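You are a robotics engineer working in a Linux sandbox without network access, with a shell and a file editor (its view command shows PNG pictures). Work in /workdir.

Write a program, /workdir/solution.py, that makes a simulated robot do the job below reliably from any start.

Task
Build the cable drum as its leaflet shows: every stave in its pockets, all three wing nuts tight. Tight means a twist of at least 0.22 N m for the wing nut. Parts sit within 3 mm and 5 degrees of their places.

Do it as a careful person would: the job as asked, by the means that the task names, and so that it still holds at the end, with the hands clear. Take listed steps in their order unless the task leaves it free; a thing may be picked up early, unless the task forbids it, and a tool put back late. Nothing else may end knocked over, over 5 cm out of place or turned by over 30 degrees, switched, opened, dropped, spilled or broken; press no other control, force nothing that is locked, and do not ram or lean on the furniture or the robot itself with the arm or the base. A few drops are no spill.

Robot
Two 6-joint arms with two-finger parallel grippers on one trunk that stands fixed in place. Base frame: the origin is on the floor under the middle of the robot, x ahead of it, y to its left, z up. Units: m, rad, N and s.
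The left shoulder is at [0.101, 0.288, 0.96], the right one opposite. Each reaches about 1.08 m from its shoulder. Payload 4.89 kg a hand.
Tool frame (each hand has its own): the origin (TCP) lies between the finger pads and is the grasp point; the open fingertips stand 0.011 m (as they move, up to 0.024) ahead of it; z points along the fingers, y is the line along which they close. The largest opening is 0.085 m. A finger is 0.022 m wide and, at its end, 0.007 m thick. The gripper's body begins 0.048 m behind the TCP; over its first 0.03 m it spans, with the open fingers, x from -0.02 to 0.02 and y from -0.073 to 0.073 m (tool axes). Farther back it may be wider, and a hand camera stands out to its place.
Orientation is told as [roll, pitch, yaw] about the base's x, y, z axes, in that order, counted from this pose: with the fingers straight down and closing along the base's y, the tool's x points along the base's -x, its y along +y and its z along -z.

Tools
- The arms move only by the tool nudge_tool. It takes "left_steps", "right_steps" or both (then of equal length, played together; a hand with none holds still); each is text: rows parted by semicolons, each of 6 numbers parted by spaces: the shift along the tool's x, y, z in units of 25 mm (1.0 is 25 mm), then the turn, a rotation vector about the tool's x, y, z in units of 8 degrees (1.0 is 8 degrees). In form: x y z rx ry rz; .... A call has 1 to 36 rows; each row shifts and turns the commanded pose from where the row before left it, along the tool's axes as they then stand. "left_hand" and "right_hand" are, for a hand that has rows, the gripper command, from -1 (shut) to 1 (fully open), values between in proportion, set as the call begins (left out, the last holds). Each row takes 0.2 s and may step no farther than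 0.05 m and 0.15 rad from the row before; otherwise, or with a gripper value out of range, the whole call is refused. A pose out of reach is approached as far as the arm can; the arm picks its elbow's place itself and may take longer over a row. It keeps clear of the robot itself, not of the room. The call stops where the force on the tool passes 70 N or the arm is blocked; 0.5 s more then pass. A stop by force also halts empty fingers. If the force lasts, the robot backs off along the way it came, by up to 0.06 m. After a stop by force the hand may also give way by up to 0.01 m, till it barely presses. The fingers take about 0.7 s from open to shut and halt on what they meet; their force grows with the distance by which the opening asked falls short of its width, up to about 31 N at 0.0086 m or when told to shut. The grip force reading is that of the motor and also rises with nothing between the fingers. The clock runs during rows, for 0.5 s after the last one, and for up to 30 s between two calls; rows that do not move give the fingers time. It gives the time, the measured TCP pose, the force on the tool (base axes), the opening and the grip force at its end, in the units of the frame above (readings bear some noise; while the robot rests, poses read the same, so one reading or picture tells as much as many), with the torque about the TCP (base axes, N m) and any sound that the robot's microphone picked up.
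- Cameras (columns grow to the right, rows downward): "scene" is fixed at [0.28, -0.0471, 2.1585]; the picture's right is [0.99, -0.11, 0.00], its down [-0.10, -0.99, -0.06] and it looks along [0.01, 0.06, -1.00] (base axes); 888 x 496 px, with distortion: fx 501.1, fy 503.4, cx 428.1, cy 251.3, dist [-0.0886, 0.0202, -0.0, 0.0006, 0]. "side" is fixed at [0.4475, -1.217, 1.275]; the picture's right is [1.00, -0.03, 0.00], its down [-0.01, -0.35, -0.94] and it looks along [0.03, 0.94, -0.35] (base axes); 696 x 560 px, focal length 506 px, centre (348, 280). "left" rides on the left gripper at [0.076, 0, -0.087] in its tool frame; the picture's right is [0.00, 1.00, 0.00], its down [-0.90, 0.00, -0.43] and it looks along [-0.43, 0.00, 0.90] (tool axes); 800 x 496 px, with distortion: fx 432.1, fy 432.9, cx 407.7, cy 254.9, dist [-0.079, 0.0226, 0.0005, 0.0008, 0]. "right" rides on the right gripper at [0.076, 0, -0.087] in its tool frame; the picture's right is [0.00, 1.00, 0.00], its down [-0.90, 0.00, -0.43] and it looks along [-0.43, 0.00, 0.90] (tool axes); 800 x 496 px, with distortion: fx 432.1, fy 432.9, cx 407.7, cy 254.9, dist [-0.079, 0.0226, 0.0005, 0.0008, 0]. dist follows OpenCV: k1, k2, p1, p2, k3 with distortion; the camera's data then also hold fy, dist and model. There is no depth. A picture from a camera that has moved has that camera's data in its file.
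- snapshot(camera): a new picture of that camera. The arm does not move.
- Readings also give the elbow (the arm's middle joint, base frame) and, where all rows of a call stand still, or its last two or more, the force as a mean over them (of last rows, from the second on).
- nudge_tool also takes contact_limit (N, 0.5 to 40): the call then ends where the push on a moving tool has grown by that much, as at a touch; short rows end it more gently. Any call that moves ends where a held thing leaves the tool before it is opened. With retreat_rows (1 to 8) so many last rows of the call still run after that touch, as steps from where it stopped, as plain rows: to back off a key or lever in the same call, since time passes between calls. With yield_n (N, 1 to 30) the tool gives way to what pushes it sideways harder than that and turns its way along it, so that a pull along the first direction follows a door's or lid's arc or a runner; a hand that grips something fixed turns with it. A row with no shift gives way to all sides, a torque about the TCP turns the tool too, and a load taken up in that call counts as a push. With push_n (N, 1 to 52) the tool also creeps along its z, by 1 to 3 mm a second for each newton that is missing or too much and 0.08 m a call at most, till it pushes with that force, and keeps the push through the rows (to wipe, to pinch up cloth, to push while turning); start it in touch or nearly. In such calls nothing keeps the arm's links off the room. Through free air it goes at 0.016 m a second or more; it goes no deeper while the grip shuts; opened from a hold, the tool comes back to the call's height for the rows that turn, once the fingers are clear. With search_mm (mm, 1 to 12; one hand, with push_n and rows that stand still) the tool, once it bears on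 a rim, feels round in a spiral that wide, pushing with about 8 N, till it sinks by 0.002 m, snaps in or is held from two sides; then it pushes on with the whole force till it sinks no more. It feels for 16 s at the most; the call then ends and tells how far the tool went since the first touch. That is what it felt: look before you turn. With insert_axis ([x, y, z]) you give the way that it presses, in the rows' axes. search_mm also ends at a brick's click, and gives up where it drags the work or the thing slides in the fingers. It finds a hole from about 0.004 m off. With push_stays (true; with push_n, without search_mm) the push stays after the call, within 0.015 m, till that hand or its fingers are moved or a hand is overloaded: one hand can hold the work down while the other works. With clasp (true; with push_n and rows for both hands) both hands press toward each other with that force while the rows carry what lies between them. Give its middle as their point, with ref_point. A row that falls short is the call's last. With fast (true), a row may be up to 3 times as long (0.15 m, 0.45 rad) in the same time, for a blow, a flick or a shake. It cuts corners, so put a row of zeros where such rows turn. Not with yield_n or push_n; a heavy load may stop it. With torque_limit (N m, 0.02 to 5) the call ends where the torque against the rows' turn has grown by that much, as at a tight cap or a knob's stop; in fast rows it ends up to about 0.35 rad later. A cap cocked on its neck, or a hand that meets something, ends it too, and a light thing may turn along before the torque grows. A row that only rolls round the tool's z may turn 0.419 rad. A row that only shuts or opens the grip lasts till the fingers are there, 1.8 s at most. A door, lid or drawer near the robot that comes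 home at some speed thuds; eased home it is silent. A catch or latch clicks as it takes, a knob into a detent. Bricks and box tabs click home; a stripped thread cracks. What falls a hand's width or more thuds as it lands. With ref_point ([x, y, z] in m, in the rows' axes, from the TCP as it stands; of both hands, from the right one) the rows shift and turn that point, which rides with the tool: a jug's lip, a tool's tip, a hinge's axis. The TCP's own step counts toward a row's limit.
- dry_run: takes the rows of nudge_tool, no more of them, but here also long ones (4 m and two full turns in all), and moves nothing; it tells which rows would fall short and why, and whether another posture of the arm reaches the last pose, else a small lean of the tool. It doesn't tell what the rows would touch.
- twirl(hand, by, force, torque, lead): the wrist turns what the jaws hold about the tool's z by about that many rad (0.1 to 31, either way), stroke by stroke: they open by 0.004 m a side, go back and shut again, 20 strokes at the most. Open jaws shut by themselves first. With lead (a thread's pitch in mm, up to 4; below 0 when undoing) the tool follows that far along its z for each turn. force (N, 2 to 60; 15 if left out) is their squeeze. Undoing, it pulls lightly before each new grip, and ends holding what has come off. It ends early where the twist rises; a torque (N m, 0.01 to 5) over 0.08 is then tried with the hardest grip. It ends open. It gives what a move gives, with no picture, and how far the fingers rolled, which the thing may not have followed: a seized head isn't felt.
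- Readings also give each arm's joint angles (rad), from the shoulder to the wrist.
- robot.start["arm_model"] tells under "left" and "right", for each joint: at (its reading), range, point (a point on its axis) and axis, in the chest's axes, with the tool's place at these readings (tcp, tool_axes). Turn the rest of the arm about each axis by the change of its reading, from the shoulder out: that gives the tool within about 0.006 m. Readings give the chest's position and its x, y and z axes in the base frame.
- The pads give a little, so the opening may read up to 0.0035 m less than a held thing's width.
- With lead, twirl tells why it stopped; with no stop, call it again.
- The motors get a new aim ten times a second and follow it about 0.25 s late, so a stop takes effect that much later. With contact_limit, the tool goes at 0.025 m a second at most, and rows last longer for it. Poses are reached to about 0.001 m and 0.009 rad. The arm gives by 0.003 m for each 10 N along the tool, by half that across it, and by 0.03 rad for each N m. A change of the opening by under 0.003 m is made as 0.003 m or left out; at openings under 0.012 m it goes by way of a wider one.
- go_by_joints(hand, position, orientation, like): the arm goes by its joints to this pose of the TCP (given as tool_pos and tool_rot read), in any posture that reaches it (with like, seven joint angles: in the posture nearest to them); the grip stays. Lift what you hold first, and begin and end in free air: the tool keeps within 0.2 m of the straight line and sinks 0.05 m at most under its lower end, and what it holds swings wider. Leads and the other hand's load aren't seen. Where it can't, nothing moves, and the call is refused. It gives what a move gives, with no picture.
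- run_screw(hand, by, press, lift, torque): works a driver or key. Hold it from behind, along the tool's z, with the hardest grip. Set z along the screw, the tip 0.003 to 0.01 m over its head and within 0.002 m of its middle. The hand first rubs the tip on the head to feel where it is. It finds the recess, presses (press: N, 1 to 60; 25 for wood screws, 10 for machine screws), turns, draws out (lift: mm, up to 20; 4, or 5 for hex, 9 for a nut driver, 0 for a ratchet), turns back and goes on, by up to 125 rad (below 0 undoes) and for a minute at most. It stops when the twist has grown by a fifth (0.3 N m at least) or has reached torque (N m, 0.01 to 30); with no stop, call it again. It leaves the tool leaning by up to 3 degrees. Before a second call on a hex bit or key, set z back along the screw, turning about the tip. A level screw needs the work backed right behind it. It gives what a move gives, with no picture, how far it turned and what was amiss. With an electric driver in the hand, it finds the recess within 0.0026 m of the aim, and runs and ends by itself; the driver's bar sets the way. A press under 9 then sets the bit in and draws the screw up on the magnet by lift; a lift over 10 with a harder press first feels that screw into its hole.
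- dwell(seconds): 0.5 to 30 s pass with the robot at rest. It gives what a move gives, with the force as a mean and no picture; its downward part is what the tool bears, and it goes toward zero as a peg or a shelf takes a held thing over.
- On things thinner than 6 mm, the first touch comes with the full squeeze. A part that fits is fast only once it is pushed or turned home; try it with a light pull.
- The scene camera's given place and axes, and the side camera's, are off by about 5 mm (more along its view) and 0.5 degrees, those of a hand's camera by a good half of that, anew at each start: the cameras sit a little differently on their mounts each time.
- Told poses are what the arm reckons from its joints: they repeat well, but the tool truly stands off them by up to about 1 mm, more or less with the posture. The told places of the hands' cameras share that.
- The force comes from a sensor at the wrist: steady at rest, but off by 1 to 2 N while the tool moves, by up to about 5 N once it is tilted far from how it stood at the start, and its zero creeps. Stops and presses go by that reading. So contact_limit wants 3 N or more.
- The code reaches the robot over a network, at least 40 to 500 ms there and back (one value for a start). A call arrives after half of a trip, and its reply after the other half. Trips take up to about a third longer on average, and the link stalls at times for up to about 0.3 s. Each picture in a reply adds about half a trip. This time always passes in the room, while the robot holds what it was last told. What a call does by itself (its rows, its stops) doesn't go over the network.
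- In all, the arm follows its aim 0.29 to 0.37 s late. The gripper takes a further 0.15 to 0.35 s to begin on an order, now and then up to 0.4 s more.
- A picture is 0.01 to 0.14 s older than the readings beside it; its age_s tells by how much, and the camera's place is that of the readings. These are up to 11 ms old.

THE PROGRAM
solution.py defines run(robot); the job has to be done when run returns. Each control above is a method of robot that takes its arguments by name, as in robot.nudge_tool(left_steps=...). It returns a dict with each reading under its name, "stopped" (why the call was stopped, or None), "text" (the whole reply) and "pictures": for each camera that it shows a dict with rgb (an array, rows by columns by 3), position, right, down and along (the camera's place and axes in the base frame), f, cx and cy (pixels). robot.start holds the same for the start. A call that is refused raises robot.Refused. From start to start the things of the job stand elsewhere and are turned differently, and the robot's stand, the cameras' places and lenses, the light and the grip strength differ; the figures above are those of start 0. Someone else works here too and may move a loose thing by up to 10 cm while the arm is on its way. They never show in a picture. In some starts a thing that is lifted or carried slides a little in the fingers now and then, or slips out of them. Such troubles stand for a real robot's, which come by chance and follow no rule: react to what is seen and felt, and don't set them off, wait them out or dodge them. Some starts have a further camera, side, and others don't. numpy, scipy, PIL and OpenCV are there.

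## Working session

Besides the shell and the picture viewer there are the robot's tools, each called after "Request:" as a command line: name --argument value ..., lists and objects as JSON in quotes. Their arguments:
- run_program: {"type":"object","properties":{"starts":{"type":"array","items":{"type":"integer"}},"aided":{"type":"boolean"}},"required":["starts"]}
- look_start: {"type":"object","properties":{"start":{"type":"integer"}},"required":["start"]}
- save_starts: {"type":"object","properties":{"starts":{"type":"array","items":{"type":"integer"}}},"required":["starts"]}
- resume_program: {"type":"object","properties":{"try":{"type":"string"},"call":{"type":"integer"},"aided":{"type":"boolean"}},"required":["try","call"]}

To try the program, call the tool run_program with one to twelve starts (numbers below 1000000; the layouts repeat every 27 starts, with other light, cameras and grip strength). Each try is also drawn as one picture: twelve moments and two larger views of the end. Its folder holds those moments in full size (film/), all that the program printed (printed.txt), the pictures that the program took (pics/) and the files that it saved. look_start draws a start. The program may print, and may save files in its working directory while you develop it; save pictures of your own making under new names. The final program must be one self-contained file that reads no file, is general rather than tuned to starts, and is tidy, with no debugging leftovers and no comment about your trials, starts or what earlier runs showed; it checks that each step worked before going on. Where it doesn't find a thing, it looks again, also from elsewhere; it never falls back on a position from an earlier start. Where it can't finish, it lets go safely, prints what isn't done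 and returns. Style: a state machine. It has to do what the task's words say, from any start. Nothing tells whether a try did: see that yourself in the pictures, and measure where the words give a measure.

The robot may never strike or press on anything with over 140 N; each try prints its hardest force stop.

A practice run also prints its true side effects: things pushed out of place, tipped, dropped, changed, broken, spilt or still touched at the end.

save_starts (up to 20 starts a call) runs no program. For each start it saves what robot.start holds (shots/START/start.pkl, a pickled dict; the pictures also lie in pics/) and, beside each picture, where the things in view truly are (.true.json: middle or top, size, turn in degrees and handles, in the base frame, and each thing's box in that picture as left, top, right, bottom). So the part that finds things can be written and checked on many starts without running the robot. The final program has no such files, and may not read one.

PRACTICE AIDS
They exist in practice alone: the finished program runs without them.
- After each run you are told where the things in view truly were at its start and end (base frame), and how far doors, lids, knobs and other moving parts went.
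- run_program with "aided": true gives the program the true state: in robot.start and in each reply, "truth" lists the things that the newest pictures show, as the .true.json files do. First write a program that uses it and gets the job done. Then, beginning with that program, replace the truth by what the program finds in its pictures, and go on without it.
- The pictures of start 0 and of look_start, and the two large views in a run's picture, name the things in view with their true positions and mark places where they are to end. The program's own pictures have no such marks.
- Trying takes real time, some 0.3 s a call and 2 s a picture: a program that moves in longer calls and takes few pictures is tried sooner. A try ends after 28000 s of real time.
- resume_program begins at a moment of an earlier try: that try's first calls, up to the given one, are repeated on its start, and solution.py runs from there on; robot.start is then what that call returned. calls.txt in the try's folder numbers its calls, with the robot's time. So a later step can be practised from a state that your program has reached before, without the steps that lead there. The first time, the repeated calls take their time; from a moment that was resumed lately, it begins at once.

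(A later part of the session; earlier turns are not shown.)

```bash
cd /workdir && wc -l src/*.py dev/*.py && cat src/a_geom.py src/b_vision.py
```

```text
   220 src/a_geom.py
   287 src/b_vision.py
   175 src/c_bench.py
   142 src/d_world.py
   183 src/e_plan.py
   144 src/f_arm.py
   396 src/g_job.py
    73 dev/base.py
     7 dev/build.py
     2 dev/cfg.py
    29 dev/e7.py
    35 dev/e8.py
    10 dev/e9.py
    68 dev/fake.py
    82 dev/harness.py
   158 dev/lib.py
    14 dev/mont.py
    64 dev/off.py
    28 dev/vis0.py
    43 dev/vis1.py
  2160 total
"""Build the cable drum: base flange, nine staves, top flange, three washers, three wing nuts."""
import copy
import functools
from collections import namedtuple
from enum import Enum, auto

import cv2
import numpy as np
from scipy.spatial import ConvexHull
from scipy.spatial.transform import Rotation

deg = np.radians
ORIGIN = np.zeros(3)
EX, EY, EZ = np.eye(3)
LEVEL = EX + EY


class Trouble(Exception):
    """A step went wrong; the message says how."""


# ---------------------------------------------------------------- the kit (m)
FLANGE_R, FLANGE_T, AXLE_R = 0.125, 0.015, 0.0128
POCKET_R, POCKET_L, POCKET_W, POCKET_D = 0.0753, 0.047, 0.0129, 0.008
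BOLT_CIRCLE, BOLT_R, TIP_R, BOLT_H, HOLE_R, PITCH = 0.0503, 0.004, 0.003, 0.117, 0.0049, 0.00125
BUSH_R, BUSH_BORE, BUSH_H = 0.020, 0.013, 0.016
STAVE_W, STAVE_T, STAVE_L, BEVEL, BEVEL_L = 0.046, 0.012, 0.100, 0.002, 0.004
RACK_STEP, RACK_HALF, RACK_H, RACK_FLOOR = (0.072, 0.055), (0.105, 0.071), 0.021, 0.006
WASHER_R, WASHER_T, WASHER_BORE = 0.014, 0.008, 0.005
NUT_SPAN, NUT_R, NUT_H, NUT_WIDEST = 0.038, 0.008, 0.021, 0.0145
COVER_H = STAVE_L - 2 * POCKET_D + FLANGE_T     # top face of the top flange over that of the base


# ---------------------------------------------------------------- poses
def rot(v):
    return Rotation.from_rotvec(v).as_matrix()


def rx(a):
    return rot(EX * a)


def ry(a):
    return rot(EY * a)


def rz(a):
    return rot(EZ * a)


def wrap(a, period=2 * np.pi):
    return (a + period / 2) % period - period / 2


def unit(v):
    return v / np.linalg.norm(v, axis=-1, keepdims=True)


def heading(v):
    return np.arctan2(v[1], v[0])


def outward(a):
    return np.array([np.cos(a), np.sin(a), 0.0])


def angles(n):
    return np.arange(n) * 2 * np.pi / n


def ring(n):
    return np.array([outward(a) for a in angles(n)])


def apart(a, b):
    """Distance over the ground."""
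    return np.linalg.norm(np.asarray(a)[..., :2] - np.asarray(b)[..., :2], axis=-1)


def swing(a, b):
    """Rotation vector of the shortest turn from direction a to direction b."""
    axis = np.cross(a, b)
    s = np.linalg.norm(axis)
    return np.zeros(3) if s < 1e-9 else axis / s * np.arctan2(s, a @ b)


def box(xs, ys, zs):
    return np.array([[x, y, z] for x in xs for y in ys for z in zs], float)


def cylinder(radius, low, high, centre=ORIGIN, n=24):
    return np.r_[ring(n) * radius + EZ * low, ring(n) * radius + EZ * high] + centre


class Pose:
    def __init__(self, p=(0, 0, 0), R=None):
        self.p = np.array(p, float)
        self.R = np.eye(3) if R is None else R

    def __matmul__(self, other):
        return Pose(self.p + self.R @ other.p, self.R @ other.R)

    def __call__(self, points):
        return np.asarray(points, float) @ self.R.T + self.p

    def inv(self):
        return Pose(-self.R.T @ self.p, self.R.T)

    def moved(self, shift):
        return Pose(self.p + shift, self.R)

    def at_height(self, z):
        return Pose([self.p[0], self.p[1], z], self.R)

    def raised(self, by):
        return self.moved(EZ * by)

    def spun(self, angle):
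        return Pose(self.p, self.R @ rz(angle))

    def nudged(self, twist):
        return self @ Pose(twist[:3], rot(twist[3:]))

    def angle_to(self, other):
        return Rotation.from_matrix(self.R.T @ other.R).magnitude()

    @property
    def yaw(self):
        return heading(self.R[:, 0])

    @property
    def lean(self):
        """Angle of the z axis to the vertical, whichever way it points."""
        return np.arccos(min(1.0, abs(self.R[2, 2])))


# A flange's pose: the middle of its top face, with x toward a bolt or a bolt hole.
BOLTS = ring(3) * BOLT_CIRCLE
POCKETS = [Pose(outward(a) * POCKET_R + EZ * (STAVE_L / 2 - POCKET_D), rz(a + np.pi / 2)) for a in angles(9) + deg(20)]
SLOTS = [Pose([i * RACK_STEP[0], j * RACK_STEP[1], RACK_FLOOR + STAVE_L / 2]) for j in (-1, 0, 1) for i in (-1, 0, 1)]


# ---------------------------------------------------------------- the robot
DOWN = np.diag([-1.0, 1.0, -1.0])
MIRROR = {"right": np.eye(3), "left": np.diag([1.0, -1.0, 1.0])}
ARM_BASE = np.array([0.06, -0.42, 0.96])        # of the right arm; the left one mirrors it
SIDE, WRIST, HAND = 0.134, 0.100, 0.242
STRETCH, ROLL_LIMIT = 0.808, 2.95
OPEN, FINGER_HALF = 0.085, 0.011
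CAMERA = Pose([0.076, 0, -0.087], ry(-np.arctan2(0.4306, 0.9025)) @ rz(np.pi / 2))


def facing(yaw=0.0, tilt=0.0):
    """Fingers down, then tilted toward the heading yaw; the camera rides on the side away from it."""
    return rz(yaw) @ ry(-tilt) @ DOWN


def fingertip(width):
    """How far the fingertips stand ahead of the TCP at this opening."""
    return np.sqrt(0.05715 ** 2 - (width / 2 - 0.0056) ** 2) - 0.0322


def finger_solids(width):
    """Pads, fingers and links as convex solids in the tool frame."""
    half, tip = width / 2, fingertip(width)
    solids = []
    for s in (1, -1):
        solids += [box((-FINGER_HALF, FINGER_HALF), (s * half, s * (half + 0.0068)), (tip - 0.038, tip)),
                   np.r_[box((-0.008, 0.008), (s * (half + 0.005), s * (half + 0.012)), (tip - 0.009,)),
                         box((-0.014, 0.014), (s * (half + 0.003), s * (half + 0.022)), (tip - 0.052, tip - 0.036))],
                   np.r_[box((-0.02, 0.02), (s * (half + 0.002), s * (half + 0.022)), (tip - 0.055, tip - 0.043)),
                         box((-0.014, 0.014), (s * 0.03, s * (0.052 + half / 2)), (-0.065,))]]
    return solids


BODY = [box((-0.02, 0.02), (-0.073, 0.073), (-0.078, -0.048)), box((-0.055, 0.045), (-0.045, 0.045), (-0.16, -0.078)),
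        CAMERA(box((-0.024, 0.024), (-0.024, 0.024), (-0.03, 0.003))), box((-0.05, 0.05), (-0.05, 0.05), (-0.3, -0.16))]

Posture = namedtuple("Posture", "stretch pitch bend roll wrists")


def posture(side, pose):
    """Elbow-up inverse kinematics, as far as planning needs it."""
    flip = MIRROR[side]
    R = flip @ pose.R @ flip
    outer = flip @ pose.p - HAND * R[:, 2]
    w = outer - ARM_BASE
    pan = heading(w) - np.arcsin(min(1.0, SIDE / np.hypot(w[0], w[1])))
    ahead, across = outward(pan), outward(pan + np.pi / 2)
    bend = np.arccos(np.clip(R[:, 2] @ across, -1, 1))
    dip = np.arctan2(-R[:, 2] @ ahead, -R[2, 2])
    link = ahead * np.cos(dip) - EZ * np.sin(dip)
    inner = outer - WRIST * link
    stretch = np.hypot((inner - ARM_BASE) @ ahead, inner[2] - ARM_BASE[2])
    roll = np.arctan2(R[:, 1] @ link, -R[:, 0] @ link) * flip[1, 1]
    return Posture(stretch, dip, bend, roll, np.array([outer, inner, inner - SIDE * across]) @ flip)


def reachable(side, pose):
    q = posture(side, pose)
    return 0.3 < q.stretch < STRETCH and abs(q.roll) < ROLL_LIMIT and 0.45 < q.bend < 2.7 and -1.2 < q.pitch < 0.9


def drawn_in(side, pose):
    """The pose, drawn toward the arm's base as far as its reach demands."""
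    inward = unit((MIRROR[side] @ ARM_BASE - pose.p) * LEVEL)
    for _ in range(5):
        excess = posture(side, pose).stretch - STRETCH
        if excess < 0:
            break
        pose = pose.moved(inward * (excess + 0.001))
    return pose


def distance_from(side, points):
    return apart(points, MIRROR[side] @ ARM_BASE)


def sides_by_distance(point):
    return sorted(MIRROR, key=lambda side: distance_from(side, point))


# ---------------------------------------------------------------- pictures
MAT = np.array([0.63, 1.0, 0.83])               # colour of the bench mat once a camera's cast is taken out
CHANNELS = {"red": (1, 0, 0),                   # wood against the mat and against holes
            "bare": (1, -MAT[0], 0),            # anything but the mat
            "warm": (0.5, 0.5, -(1 + MAT[0]) / (2 * MAT[2])),       # wood and brass against the mat
            "brass": (0.3, 0.3, -1),            # brass and staves against the flanges
            "steel": (-0.3, -0.3, 1)}


class View:
    """One picture of a hand camera, with the camera's pose in the base frame."""

    def __init__(self, picture, tool=Pose(), mount=CAMERA, width=OPEN, balance=(1, 1, 1)):
        self.rgb = cv2.GaussianBlur(picture["rgb"] * np.array(balance, np.float32), (0, 0), 0.7)
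        self.focal = np.array([picture["f"], picture.get("fy", picture["f"])], float)
        self.centre = np.array([picture["cx"], picture["cy"]], float)
        self.dist = np.array(picture.get("dist", np.zeros(5)), float)
        self.tool, self.camera = tool, tool @ mount
        self.images = {name: self.rgb @ np.array(weights, np.float32) for name, weights in CHANNELS.items()}
        light = cv2.GaussianBlur(self.rgb.max(2), (0, 0), 0.8) + 6
        bare, warm = (cv2.GaussianBlur(self.images[name], (0, 0), 0.8) / light for name in ("bare", "warm"))
        masks = {"is_warm": warm > 0.2, "is_grey": (bare > 0.13) & (warm <= 0.2), "is_mat": (bare <= 0.13) & (warm <= 0.2)}
        self.images.update({name: mask.astype(np.float32) for name, mask in masks.items()}, colour=self.rgb)
        self.shown = 1 - self.fill([tool(s) for s in finger_solids(width)], 1)
        self.shown[:3], self.shown[-3:], self.shown[:, :3], self.shown[:, -3:] = 0, 0, 0, 0

    def project(self, points):
        q = (np.asarray(points) - self.camera.p) @ self.camera.R
        depth = np.maximum(q[..., 2], 1e-3)
        x, y = np.clip(q[..., 0] / depth, -3, 3), np.clip(q[..., 1] / depth, -3, 3)
        r = x * x + y * y
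        k1, k2, p1, p2, k3 = self.dist
        gain = 1 + r * (k1 + r * (k2 + r * k3))
        return np.stack([x * gain + 2 * p1 * x * y + p2 * (r + 2 * x * x),
                         y * gain + p1 * (r + 2 * y * y) + 2 * p2 * x * y], -1) * self.focal + self.centre

    @staticmethod
    def sample(image, pixels):
        grid = np.asarray(pixels, np.float32)
        flat = grid.reshape(-1, grid.shape[-2], 2)
        values = cv2.remap(image, flat[..., 0], flat[..., 1], cv2.INTER_LINEAR, borderValue=0)
        return values.reshape(grid.shape[:-1] + image.shape[2:])

    def fill(self, solids, grow):
        """Mask of convex solids, given by their corners in the base frame."""
        mask = np.zeros(self.rgb.shape[:2], np.uint8)
        for corners in solids:
            hull = cv2.convexHull(np.round(self.project(corners) * 8).astype(np.int32))
            cv2.fillConvexPoly(mask, hull, 1, shift=3)
        return cv2.dilate(mask, np.ones((2 * grow + 1,) * 2, np.uint8)).astype(np.float32)

    def behind(self, solids, grow=2):
        """The same view without what these solids hide."""
        view = copy.copy(self)
        view.shown = self.shown * (1 - self.fill(solids, grow))
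        return view


def gather(views, points, *names):
    """The mean of each named image at these points over the views that show them, and how many views do."""
    sums = np.zeros((len(names) + 1,) + np.shape(points)[:-1], np.float32)
    for view in views:
        pixels = view.project(points)
        shown = view.sample(view.shown, pixels) > 0.99
        sums += np.array([view.sample(view.images[name], pixels) for name in names] + [shown]) * shown
    return (*(sums[:-1] / np.maximum(sums[-1], 1)), sums[-1])


def share(views, points, name):
    """The mean of an image over the points of each set, as far as they are shown."""
    values, count = gather(views, points, name)
    return (values * count).sum(-1) / np.maximum(count.sum(-1), 1)


# ---------------------------------------------------------------- shapes
def line(a, b, count, bright=ORIGIN, margin=0.08):
    """Points of an edge, each with the edge's direction and the way to its brighter side."""
    a, b = np.array(a, float), np.array(b, float)
    return np.array([[a + (b - a) * t, unit(b - a), bright] for t in np.linspace(margin, 1 - margin, count)])


def circle(centre, radius, count, bright):
    return np.array([[centre + e * radius, np.cross(EZ, e), bright * e] for e in ring(count)])


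def rectangle(pose, half_x, half_y, counts, bright):
    edges = []
    for s in (1, -1):
        edges.append(line(pose((-half_x, s * half_y, 0)), pose((half_x, s * half_y, 0)), counts[0], s * bright * pose.R[:, 1]))
        edges.append(line(pose((s * half_x, -half_y, 0)), pose((s * half_x, half_y, 0)), counts[1], s * bright * pose.R[:, 0], 0.25))
    return np.concatenate(edges)


class Drawing:
    """A part known by fixed edges, which show in one channel."""

    def __init__(self, channel, edges):
        self.channel, self.fixed = channel, np.concatenate(edges)

    def edges(self, view, pose):
        return self.fixed


class Outline:
    """A part known by the outline of a few convex pieces."""

    def __init__(self, channel, pieces):
        self.channel, self.pieces = channel, pieces

    def edges(self, view, pose):
        eye = pose.inv()(view.camera.p)
        flats = [view.project(pose(p)).astype(np.float32) for p in self.pieces]
        orders = [cv2.convexHull(f, returnPoints=False).ravel() for f in flats]
        found = []
        for k, (piece, flat, order) in enumerate(zip(self.pieces, flats, orders)):
            others = [f[o] for j, (f, o) in enumerate(zip(flats, orders)) if j != k]
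            for i, j in zip(order, np.roll(order, -1)):
                count = int(min(16, np.ceil(np.linalg.norm(flat[j] - flat[i]) / 4 - 0.3)))
                along = unit(piece[j] - piece[i])
                inward = unit(np.cross(along, piece[i] - eye))
                inward *= np.sign(inward @ (piece.mean(0) - piece[i]))
                for t in (np.arange(count) + 0.5) / max(count, 1):
                    pixel = tuple(map(float, flat[i] + (flat[j] - flat[i]) * t))
                    if all(cv2.pointPolygonTest(o, pixel, True) < -2 for o in others):
                        found.append([piece[i] + (piece[j] - piece[i]) * t, along, inward])
        return np.array(found).reshape(-1, 3, 3)


def finger_edges():
    """The light strip on each open finger and the far edges of its pad, in the tool frame."""
    half, tip, root = 0.0426, 0.011, -0.0265
    edges = []
    for s in (1, -1):
        inner, outer = s * (half + 0.00144), s * (half + 0.0065)
        edges += [line((FINGER_HALF, inner, root), (FINGER_HALF, inner, tip - 0.002), 14, s * EY),
                  line((FINGER_HALF, outer, root), (FINGER_HALF, outer, tip - 0.002), 14, -s * EY),
                  line((FINGER_HALF, inner, root), (FINGER_HALF, outer, root), 7, EZ, 0.2),
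                  line((-FINGER_HALF, s * half, root), (-FINGER_HALF, s * half, tip - 0.002), 14),
                  line((-0.008, s * half, tip), (0.008, s * half, tip), 7)]
    return edges


def nut_pieces():
    """Origin in the middle of the base, z up the bore, x along the wings."""
    wing = np.array([[7.1, 3.0], [14.9, 7.4], [19.0, 14.3], [18.1, 20.1], [12.2, 21.2], [5.2, 10.0]]) / 1000
    hub = np.r_[ring(16) * 0.0086, ring(16) * 0.0072 + EZ * 0.0102]
    return [hub] + [np.array([[s * u, v, h] for u, h in wing for v in (-0.0022, 0.0022)]) for s in (1, -1)]


def stave_corners():
    """Origin in the middle, x along the width, y through the thickness, z along the length."""
    w, t, h = STAVE_W / 2, STAVE_T / 2, STAVE_L / 2
    return np.r_[box((-w, w), (-t, t), (BEVEL_L - h, h - BEVEL_L)), box((BEVEL - w, w - BEVEL), (BEVEL - t, t - BEVEL), (-h, h))]


PIECES = {"stave": [stave_corners()], "nut": nut_pieces(), "washer": [cylinder(WASHER_R, 0, WASHER_T)],
          "cover": [cylinder(FLANGE_R, -FLANGE_T, 0, n=48), cylinder(BUSH_R, 0, BUSH_H)],
          "base": [cylinder(FLANGE_R, -FLANGE_T, 0, n=48)] + [cylinder(BOLT_R, 0, BOLT_H, b, 8) for b in BOLTS],
          "rack": [box((-RACK_HALF[0], RACK_HALF[0]), (-RACK_HALF[1], RACK_HALF[1]), (0, RACK_H))]}

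FINGERS = Drawing("colour", finger_edges())
RIM = Drawing("red", [circle(ORIGIN, FLANGE_R, 90, -1)])
POCKET_RING = Drawing("red", [rectangle(p.at_height(0), POCKET_L / 2, POCKET_W / 2, (8, 3), 1) for p in POCKETS])
BASE = Drawing("red", [RIM.fixed, POCKET_RING.fixed, circle(ORIGIN, AXLE_R, 20, 1)])
COVER = Drawing("red", [RIM.fixed] + [circle(b, HOLE_R, 20, 1) for b in BOLTS])
TIP = Drawing("steel", [circle(ORIGIN, TIP_R, 24, -1)])
TIPS = Drawing("steel", [circle(b + EZ * BOLT_H, TIP_R, 20, -1) for b in BOLTS])
RACK = Outline("bare", PIECES["rack"])
WASHER_ON_MAT = Drawing("bare", [circle(EZ * WASHER_T, WASHER_R - 0.0002, 40, -1)])
WASHER = Drawing("steel", [circle(EZ * WASHER_T, WASHER_R - 0.0002, 48, -1), circle(EZ * WASHER_T, WASHER_BORE, 20, 1)])
NUT = Outline("brass", PIECES["nut"])
STAVE = Outline("brass", PIECES["stave"])


# ---------------------------------------------------------------- fitting shapes to pictures
def seek(view, shape, pose, reach):
    """Look across each of the shape's edges for the strongest step in the picture."""
    edges = shape.edges(view, pose)
    if len(edges):
        edges = edges[view.sample(view.shown, view.project(pose(edges[:, 0]))) > 0.99]
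    if not len(edges):
        return np.zeros((0, 3)), np.zeros((0, 2)), np.zeros((0, 2)), 0
    pixels = view.project(pose(edges[:, 0]))
    along = unit(view.project(pose(edges[:, 0] + 1e-4 * edges[:, 1])) - pixels)
    normal = along[:, ::-1] * (1, -1)
    side = ((view.project(pose(edges[:, 0] + 1e-4 * edges[:, 2])) - pixels) * normal).sum(1)
    normal[side < 0] *= -1
    steps = np.arange(-reach - 1.5, reach + 1.6, 0.5)
    lines = pixels[:, None] + steps[None, :, None] * normal[:, None]
    profile = np.mean([view.sample(view.images[shape.channel], lines + k * along[:, None]) for k in (-1.2, 0, 1.2)], axis=0)
    slope = profile[:, 2:] - profile[:, :-2]
    if slope.ndim == 3:
        slope = np.linalg.norm(slope, axis=2)
    rows, peak = np.arange(len(slope)), slope[:, 1:-1].argmax(1) + 1
    before, top, after = slope[rows, peak - 1], slope[rows, peak], slope[rows, peak + 1]
    offset = steps[peak + 1] + 0.25 * (before - after) / np.minimum(before - 2 * top + after, -1e-6)
    good = (top > 2.5) & (top >= before) & (top >= after)
    return edges[good, 0], (pixels + normal * offset[:, None])[good], normal[good], len(edges)


Fit = namedtuple("Fit", "pose support count")


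def fit(views, shape, pose, slack, reaches=(6, 3, 2), frame=None):
    """Move the shape onto the edges seen. slack: how far it may shift and turn along the frame's axes (0: not)."""
    slack = np.array(slack, float)
    free = np.eye(6)[slack > 0] * slack[slack > 0, None]
    x = np.zeros(len(free))
    frame = frame or pose
    within = frame.inv() @ pose

    def placed(x):
        return frame.nudged(x @ free) @ within

    def misses(x):
        now = placed(x)
        return np.concatenate([((v.project(now(p)) - q) * n).sum(1) for v, (p, q, n, _) in zip(views, seen)])

    for reach in reaches:
        seen = [seek(v, shape, placed(x), reach) for v in views]
        for scale in (reach / 2, reach / 3, reach / 4, reach / 4):
            r = misses(x)
            J = np.array([(misses(x + 1e-3 * e) - r) * 1e3 for e in np.eye(len(x))]).T
            weight = 0.5 / (1 + (r / scale) ** 2)
            x = x - np.linalg.solve(J.T @ (J * weight[:, None]) + np.eye(len(x)), J.T @ (r * weight) + x)
    count = int((np.abs(misses(x)) < 0.9).sum())
    return Fit(placed(x), count / max(1, sum(s[3] for s in seen)), count)


def in_colour(shape):
    """The same shape, sought by any step in colour: sharper, but only for a close start."""
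    shape = copy.copy(shape)
    shape.channel = "colour"
    return shape


def track(views, shape, pose, slack, frame=None):
    """A fit from a start that is a few pixels off at the most."""
    rough = fit(views, shape, pose, slack, (5, 3), frame)
    return fit(views, in_colour(shape), rough.pose, np.array(slack) / 2, (2,), rough.pose @ pose.inv() @ (frame or pose))


def best_guess(views, shape, guesses, step, limit=25):
    """The pose under which the bright side of the shape's edges stands out most from the other."""
    frames = np.array([np.r_[g.R.T, [g.p]] for g in guesses])
    score = np.zeros(len(guesses))
    for view in views:
        edges = shape.edges(view, guesses[len(guesses) // 2])
        edges = edges[np.abs(edges[:, 2]).sum(1) > 0]
        if len(edges):
            (bright, count), (dark, other) = (gather([view], np.c_[edges[:, 0] + s * edges[:, 2], np.ones(len(edges))] @ frames,
                                                     shape.channel) for s in (step, -step))
            score += (np.clip(bright - dark, -limit / 4, limit) * count * other).sum(1)
    return guesses[score.argmax()]


def around(pose, *spans, frame=None):
    """Poses on a grid about this one; a span is (axis of the frame, 0 to 5; reach; step)."""
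    frame = frame or pose
    within = frame.inv() @ pose
    twists = np.zeros((1, 6))
    for axis, reach, step in spans:
        count = round(reach / step)
        twists = (twists[:, None] + np.outer(np.arange(-count, count + 1) * step, np.eye(6)[axis])).reshape(-1, 6)
    turns = Rotation.from_rotvec(twists[:, 3:]).as_matrix()
    return [frame @ Pose(t[:3], R) @ within for t, R in zip(twists, turns)]


def find_mount(pictures):
    """Where the camera truly sits on its hand, from the open fingers in its pictures."""
    views = [View(p) for p in pictures]
    for view in views:
        view.shown = np.ones_like(view.shown)
        view.images["light"] = 60 * np.log(view.rgb.min(2) + 10)
    shifts = around(Pose(R=CAMERA.R), (0, 0.007, 0.0007), (1, 0.007, 0.0007), (2, 0.0105, 0.0015))
    guess = best_guess(views, Drawing("light", [FINGERS.fixed]), [Pose(s.p) for s in shifts], 0.0008)
    found = fit(views, FINGERS, guess, [0.005] * 3 + [0.004] * 3, (4, 2, 2))
    return found.pose.inv() @ CAMERA if found.support > 0.5 else None


def find_balance(pictures):
    """Gains that give the bench mat its true colour in this camera's pictures."""
    rgb = np.concatenate([cv2.blur(v.rgb, (7, 7))[v.shown > 0] for v in map(View, pictures)])
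    mat = rgb[(rgb[:, 0] < 0.75 * rgb[:, 1]) & (rgb[:, 2] < 1.05 * rgb[:, 1]) & (rgb[:, 1] > 25)]
    return MAT / np.median(mat / mat[:, 1:2], axis=0) if len(mat) > 20000 else None
```

```bash
cd /workdir && cat src/c_bench.py src/d_world.py
```

```text
# ---------------------------------------------------------------- finding things on the bench
class Plan:
    """A grid laid over the bench."""

    def __init__(self, low, high, cell):
        self.low, self.cell = np.array(low[:2], float), cell
        self.xy = np.stack(np.meshgrid(*(np.arange(low[i], high[i], cell) for i in (0, 1)), indexing="ij"), -1)
        self.shape = self.xy.shape[:2]

    def points(self, z):
        return np.dstack([self.xy, np.full(self.shape, z)])

    def index(self, points):
        cells = np.round((np.asarray(points)[..., :2] - self.low) / self.cell).astype(int)
        return np.clip(cells[..., 0], 0, self.shape[0] - 1), np.clip(cells[..., 1], 0, self.shape[1] - 1)

    def offsets(self, reach):
        steps = np.arange(-int(reach / self.cell) - 1, int(reach / self.cell) + 2) * self.cell
        return np.stack(np.meshgrid(steps, steps, [0.0], indexing="ij"), -1)[:, :, 0]

    def mean(self, image, kernel):
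        return cv2.filter2D(image, -1, kernel.astype(np.float32) / kernel.sum(), borderType=cv2.BORDER_CONSTANT)

    def ring_mean(self, image, inner, outer):
        radius = apart(self.offsets(outer), ORIGIN)
        return self.mean(image, (radius >= inner) & (radius <= outer))

    def grown(self, image, by):
        return cv2.dilate(image, (apart(self.offsets(by), ORIGIN) <= by + 1e-6).astype(np.uint8))

    def room(self, mask):
        """For each cell of a mask, the distance to the nearest cell outside it."""
        return cv2.distanceTransform(mask.astype(np.uint8), cv2.DIST_L2, 5) * self.cell

    def peaks(self, score, least, spacing):
        score, found = score.copy(), []
        while score.max() > least and len(found) < 12:
            found.append(np.unravel_index(score.argmax(), self.shape))
            score[apart(self.xy, self.xy[found[-1]]) < spacing] = -np.inf
        return found

    def heights(self, solids):
        """The top of the highest solid over each cell; 0 where there is none."""
        tops = np.zeros(self.shape, np.float32)
        for corners in sorted(solids, key=lambda c: c[:, 2].max()):
            cells = np.round((corners[:, 1::-1] - self.low[::-1]) / self.cell * 8).astype(np.int32)
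            cv2.fillConvexPoly(tops, cv2.convexHull(cells), float(corners[:, 2].max()), shift=3)
        return tops


REACH_LOW, REACH_HIGH = (0.4, -0.75), (1.3, 0.85)
PLAN = Plan(REACH_LOW, REACH_HIGH, 0.002)
ROUGH = Plan(REACH_LOW, REACH_HIGH, 0.005)


class Part:
    def __init__(self, kind, pose):
        self.kind, self.pose = kind, pose

    @property
    def upright(self):
        return self.pose.lean < 0.3

    @property
    def middle(self):
        return self.pose(EZ * {"nut": NUT_H / 2, "washer": WASHER_T / 2}.get(self.kind, 0))

    @property
    def corners(self):
        return self.pose(np.concatenate(PIECES[self.kind]))


def solids_of(parts):
    return [part.pose(piece) for part in parts for piece in PIECES[part.kind]]


def find_flanges(views):
    """The wooden discs in view: a base with its bolts and a cover with its bush, at whatever height."""
    levels = np.arange(0.66, 0.94, 0.0125)
    scores = []
    for z in levels:
        warm, count = gather(views, ROUGH.points(z), "is_warm")
        wood = (2 * warm - 1) * (count > 0)
        scores.append(ROUGH.ring_mean(wood, FLANGE_R - 0.022, FLANGE_R - 0.003) - ROUGH.ring_mean(wood, FLANGE_R + 0.003, FLANGE_R + 0.022))
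    found = {}
    for cell in ROUGH.peaks(np.max(scores, axis=0), 1.0, 0.2):
        guess = Pose([*ROUGH.xy[cell], levels[np.argmax([s[cell] for s in scores])]])
        guess = best_guess(views, RIM, around(guess, (0, 0.012, 0.003), (1, 0.012, 0.003), (2, 0.024, 0.003)), 0.003, 60)
        disc = fit(views, RIM, guess, (0.01, 0.01, 0.01, 0, 0, 0))
        if disc.support > 0.45:
            bushed = share(views, disc.pose(ring(24) * (BUSH_R + BUSH_BORE) / 2 + EZ * BUSH_H), "is_warm") < 0.4
            found.setdefault("cover" if bushed else "base", (turn_of_cover if bushed else turn_of_base)(views, disc.pose))
    return found


def turn_of_cover(views, disc):
    holes = np.concatenate([b + np.r_[ring(12) * 0.003, ring(6) * 0.010] for b in BOLTS])
    turns = around(disc, (5, deg(60), deg(1)))
    return turns[share(views, [t(holes) for t in turns], "warm").argmin()]


def turn_of_base(views, disc):
    """The pockets give the turn up to a ninth; the bolts stand in every third gap."""
    guess = best_guess(views, POCKET_RING, around(disc, (5, deg(20), deg(1))), 0.002)
    base = fit(views, BASE, guess, (0.003, 0.003, 0.003, 0, 0, 0.03), (3, 2)).pose

    def bolts_seen(pose):
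        axes = pose(np.concatenate([b + np.outer(np.linspace(0.01, BOLT_H - 0.004, 20), EZ) for b in BOLTS]))
        total = 0
        for view in views:
            aside = 2 * BOLT_R * unit(np.cross(axes - view.camera.p, EZ))
            on, left, right = (view.sample(view.rgb, view.project(axes + s * aside)) for s in (0, 1, -1))
            ridge = np.minimum(np.linalg.norm(on - left, axis=1), np.linalg.norm(on - right, axis=1))
            total += np.minimum(ridge, 40) @ view.sample(view.shown, view.project(axes))
        return total

    return max((base.spun(deg(a)) for a in (0, 40, 80)), key=bolts_seen)


def find_rack(views, z):
    """The dark rack, with or without staves in it."""
    grey, mat, bare, _ = gather(views, ROUGH.points(z + RACK_H), "is_grey", "is_mat", "bare")
    dark = ((grey > 0.3) & (mat < 0.1) & (bare < 45)).astype(np.float32)
    guesses = []
    for yaw in np.arange(0, np.pi, deg(5)):
        beyond = (np.abs(ROUGH.offsets(0.16) @ rz(yaw))[..., :2] - RACK_HALF).max(-1)
        inside, border = beyond < 0, (beyond > 0) & (beyond < 0.02)
        score = np.minimum(2 * ROUGH.mean(dark, inside), 0.8) - 2 * ROUGH.mean(mat, inside) - 2 * ROUGH.mean(dark, border) + ROUGH.mean(mat, border)
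        guesses.append((score.max(), Pose([*ROUGH.xy[np.unravel_index(score.argmax(), ROUGH.shape)], z], rz(yaw))))
    fits = []
    for score, guess in sorted(guesses, key=lambda g: -g[0])[:5]:
        guess = best_guess(views, RACK, around(guess, (0, 0.018, 0.003), (1, 0.018, 0.003), (5, deg(4.5), deg(1.5))), 0.003, 10)
        staves = solids_of(Part("stave", guess @ slot) for slot in SLOTS)
        fits.append(fit([v.behind(staves) for v in views], RACK, guess, (0.005, 0.005, 0, 0, 0, 0.03)))
    best = max(fits, key=lambda f: f.count)
    return best.pose if best.support > 0.3 else None


def fit_nut(views, spot):
    """The nut near this spot of the bench, lying or standing, whichever suits the pictures better."""
    body = np.concatenate([0.75 * piece + 0.25 * piece.mean(0) for piece in PIECES["nut"]])
    views = sorted((v for v in views if gather([v], spot + ring(8) * 0.02)[0].sum() > 3), key=lambda v: np.linalg.norm(v.camera.p - spot))[:3]
    fits = []
    for attitude in (Pose([0, NUT_H / 2, NUT_R], rx(np.pi / 2)), Pose()):
        guesses = [g @ attitude for g in around(Pose(spot), (0, 0.006, 0.0015), (1, 0.006, 0.0015), (5, np.pi, deg(10)))]
        guess = guesses[share(views, [g(body) for g in guesses], "is_warm").argmax()]
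        each = [fit([view], NUT, guess, (0.004, 0.004, 0, 0, 0, 0.2), (5, 3, 2), Pose(spot)) for view in views]
        fits.append((sum(f.count * f.support for f in each), max(each, key=lambda f: f.count * f.support)))
    return max(fits, key=lambda f: f[0])[1]


def find_small_parts(views, table, z):
    """Washers and nuts that lie on the mat."""
    mat, grey, warm, count = gather(views, PLAN.points(z + WASHER_T), "is_mat", "is_grey", "is_warm")
    seen = ((count > 0) & (PLAN.room(table) > 0.006)).astype(np.float32)

    def ring_share(image, inner, outer):
        return PLAN.ring_mean(image * seen, inner, outer) / np.maximum(PLAN.ring_mean(seen, inner, outer), 0.4)

    parts = []
    score = (ring_share(grey, 0.0065, 0.0125) - ring_share(grey, 0.016, 0.02)) * (ring_share(mat, 0.016, 0.022) > 0.6)
    for cell in PLAN.peaks(score, 0.5, 0.025):
        found = max((fit([view], WASHER_ON_MAT, Pose([*PLAN.xy[cell], z]), (0.004, 0.004, 0, 0, 0, 0)) for view in views),
                    key=lambda f: f.count * f.support)
        if found.support > 0.7 and found.count > 12:
            parts.append(Part("washer", found.pose))
    score = (ring_share(warm, 0, 0.017) - 2 * ring_share(warm, 0.024, 0.028)) * (ring_share(mat, 0.022, 0.028) > 0.5)
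    for cell in PLAN.peaks(score, 0.12, 0.035):
        weight = warm * seen * (apart(PLAN.xy, PLAN.xy[cell]) < 0.024)
        found = fit_nut(views, np.array([*np.tensordot(weight, PLAN.xy, 2) / weight.sum(), z]))
        if found.support > 0.55 and found.count > 12:
            parts.append(Part("nut", found.pose))
    return parts


# ---------------------------------------------------------------- what is known of the bench
ON_PLANE = np.array([0.004, 0.004, 0, 0, 0, 0.05])


class Bench:
    """Where the things are and how far the work has come."""

    def __init__(self):
        self.z, self.z_felt = None, False
        self.base = self.cover = self.rack = None
        self.loose = []                     # staves, washers and nuts that are not built in yet
        self.table = self.clutter = None    # maps: the bench top, and the heights of things unknown
        self.filled = set()                 # pockets with a stave
        self.covered = False
        self.washered, self.nutted, self.tight = set(), set(), set()    # bolts

    def pocket(self, index):
        return self.base.pose @ POCKETS[index]

    def on_bolt(self, index, height=0.0):
        """A pose on a bolt's axis, so high over the top flange."""
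        return self.base.pose @ Pose(BOLTS[index] + EZ * (COVER_H + height))

    def spare(self, *kinds):
        return [part for part in self.loose if part.kind in kinds]

    def seated(self):
        return [Part("stave", self.pocket(i)) for i in self.filled]

    def parts(self):
        built = [Part("washer", self.on_bolt(i)) for i in self.washered]
        built += [Part("nut", self.on_bolt(i, WASHER_T)) for i in self.nutted]
        return [p for p in (self.base, self.cover, self.rack) if p] + self.seated() + built + self.loose

    def height_for(self, hang=0.0):
        """How high the TCP travels, with so much hanging under it."""
        return self.z + FLANGE_T + BOLT_H + 0.015 + max(hang, 0.05)

    def update(self, views):
        """Take in a survey."""
        self.update_flanges(views)
        views = [v.behind(solids_of([self.base, self.cover] + self.seated())) for v in views]
        rack = find_rack(views, self.z)
        if rack is None:
            raise Trouble("the stave rack is not in sight")
        self.rack = Part("rack", rack)
        self.loose = [Part("stave", rack @ slot) for slot in SLOTS if stave_stands(views, rack @ slot)]
        views = [v.behind(solids_of([self.rack] + self.loose)) for v in views]
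        mat = gather(views, PLAN.points(self.z), "is_mat")[0] > 0.45
        self.update_table(mat)
        self.loose += find_small_parts(views, self.table, self.z)
        self.update_clutter(mat)

    def update_flanges(self, views):
        found = find_flanges(views)
        if "cover" not in found or not (self.covered or "base" in found):
            raise Trouble("a flange is not in sight")
        if self.covered:
            self.move_drum(found["cover"].raised(-COVER_H))
            return
        if not self.z_felt:
            self.z = found["base"].p[2] - FLANGE_T
        self.cover = Part("cover", fit(views, COVER, found["cover"], (0.003, 0.003, 0.003, 0, 0, 0.03), (3, 2)).pose)
        if self.filled:
            self.base.pose = Pose(found["base"].at_height(self.z + FLANGE_T).p, self.base.pose.R)
        else:
            self.base = Part("base", found["base"].at_height(self.z + FLANGE_T))
        self.refit_base(views)

    def move_drum(self, pose):
        """Follow the drum to where it is seen, keeping the numbers of its bolts and pockets."""
        turn = wrap(pose.yaw - self.base.pose.yaw, deg(120))
        self.base.pose = Pose([*pose.p[:2], self.z + FLANGE_T], self.base.pose.R @ rz(turn))
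        if self.covered:
            self.cover.pose = self.base.pose.raised(COVER_H)

    def refit_base(self, views, hiding=()):
        bolts = [self.base.pose(piece) for piece in PIECES["base"][1:]]
        views = [v.behind(bolts + solids_of(self.seated() + list(hiding))) for v in views]
        found = fit(views, BASE, self.base.pose, ON_PLANE, (9, 5, 2))
        if found.support < 0.35 or found.count < 40:
            raise Trouble("the base flange is not where it was")
        self.move_drum(found.pose)

    def footprints(self):
        return PLAN.grown(PLAN.heights(solids_of(self.parts())), 0.006) > 0

    def update_table(self, mat):
        _, labels = cv2.connectedComponents((PLAN.room(mat | self.footprints()) > 0.012).astype(np.uint8))
        top = PLAN.grown((labels == labels[PLAN.index(self.base.middle)]).astype(np.uint8), 0.012)
        self.table = cv2.fillConvexPoly(np.zeros_like(top), cv2.convexHull(cv2.findNonZero(top)), 1) > 0

    def update_clutter(self, mat):
        """Whatever is on the bench and is neither mat nor a known part is taken to rise steeply from its edge."""
        strange = ~(mat | self.footprints())
        unknown = strange & (PLAN.room(self.table) > 0.01)
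        unknown &= PLAN.grown((PLAN.room(unknown) > 0.005).astype(np.uint8), 0.008) > 0
        self.clutter = unknown * (self.z + np.minimum(0.01 + 2 * PLAN.room(strange), 0.28)).astype(np.float32)

    def refit(self, part, view):
        """Find a part that rests on the bench or in the rack again, close to where it was."""
        shape = {"stave": STAVE, "nut": NUT, "washer": WASHER_ON_MAT, "cover": COVER}[part.kind]
        nearer = [p for p in self.loose if p is not part and apart(p.middle, view.camera.p) < apart(part.middle, view.camera.p)]
        views = [view.behind(solids_of(nearer + [self.rack] * (part.kind == "stave")) if part.kind != "stave" else solids_of(nearer))]
        frame = Pose(part.middle)
        guess = best_guess(views, shape, around(part.pose, (0, 0.005, 0.001), (1, 0.005, 0.001), frame=frame), 0.001)
        found = track(views, shape, guess, ON_PLANE * (1, 1, 0, 0, 0, part.kind != "washer"), frame)
        if found.support < 0.45 or found.count < 10:
            raise Trouble(f"the {part.kind} is not where it was")
        return found.pose

    def find_tip(self, index, view):
        """Where a bolt's axis meets the top flange, from the bolt's tip in a close picture."""
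        tip = self.on_bolt(index, BOLT_H - COVER_H)
        guess = best_guess([view], TIP, around(tip, (0, 0.004, 0.0004), (1, 0.004, 0.0004)), 0.0006)
        found = track([view], TIP, guess, (0.002, 0.002, 0, 0, 0, 0))
        return (found.pose if found.support > 0.4 else tip).raised(COVER_H - BOLT_H)

    def find_nut(self, index, view):
        """The pose of the nut on a bolt."""
        guesses = around(self.on_bolt(index, WASHER_T + 0.003), (0, 0.002, 0.001), (1, 0.002, 0.001), (2, 0.004, 0.002))
        turns = [best_guess([view], NUT, [g.spun(a) for g in guesses], 0.001) for a in angles(36)[:18]]
        found = max((fit([view], NUT, t, (0.001, 0.001, 0.003, 0, 0, 0.1), (4,)) for t in turns), key=lambda f: f.count)
        found = track([view], NUT, found.pose, (0.001, 0.001, 0.002, 0, 0, 0.1))
        if found.support < 0.5:
            raise Trouble("no nut is seen on the bolt")
        return found.pose

    def refit_drum(self, view):
        """Follow the closed drum by its top flange."""
        views = [view.behind(solids_of(p for p in self.parts() if p.kind in ("washer", "nut")))]
        found = fit(views, COVER, self.cover.pose, ON_PLANE * (1, 1, 0, 0, 0, 0.2), (9, 5, 2))
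        if found.support < 0.35 or found.count < 15:
            raise Trouble("the top flange does not sit on the drum")
        self.move_drum(found.pose)


def stave_stands(views, pose):
    """A stave that is there leaves no line of sight through its upper end."""
    return share(views, pose(box((-0.015, 0, 0.015), (0,), (0.025, 0.035, 0.045))), "is_warm") > 0.85
```

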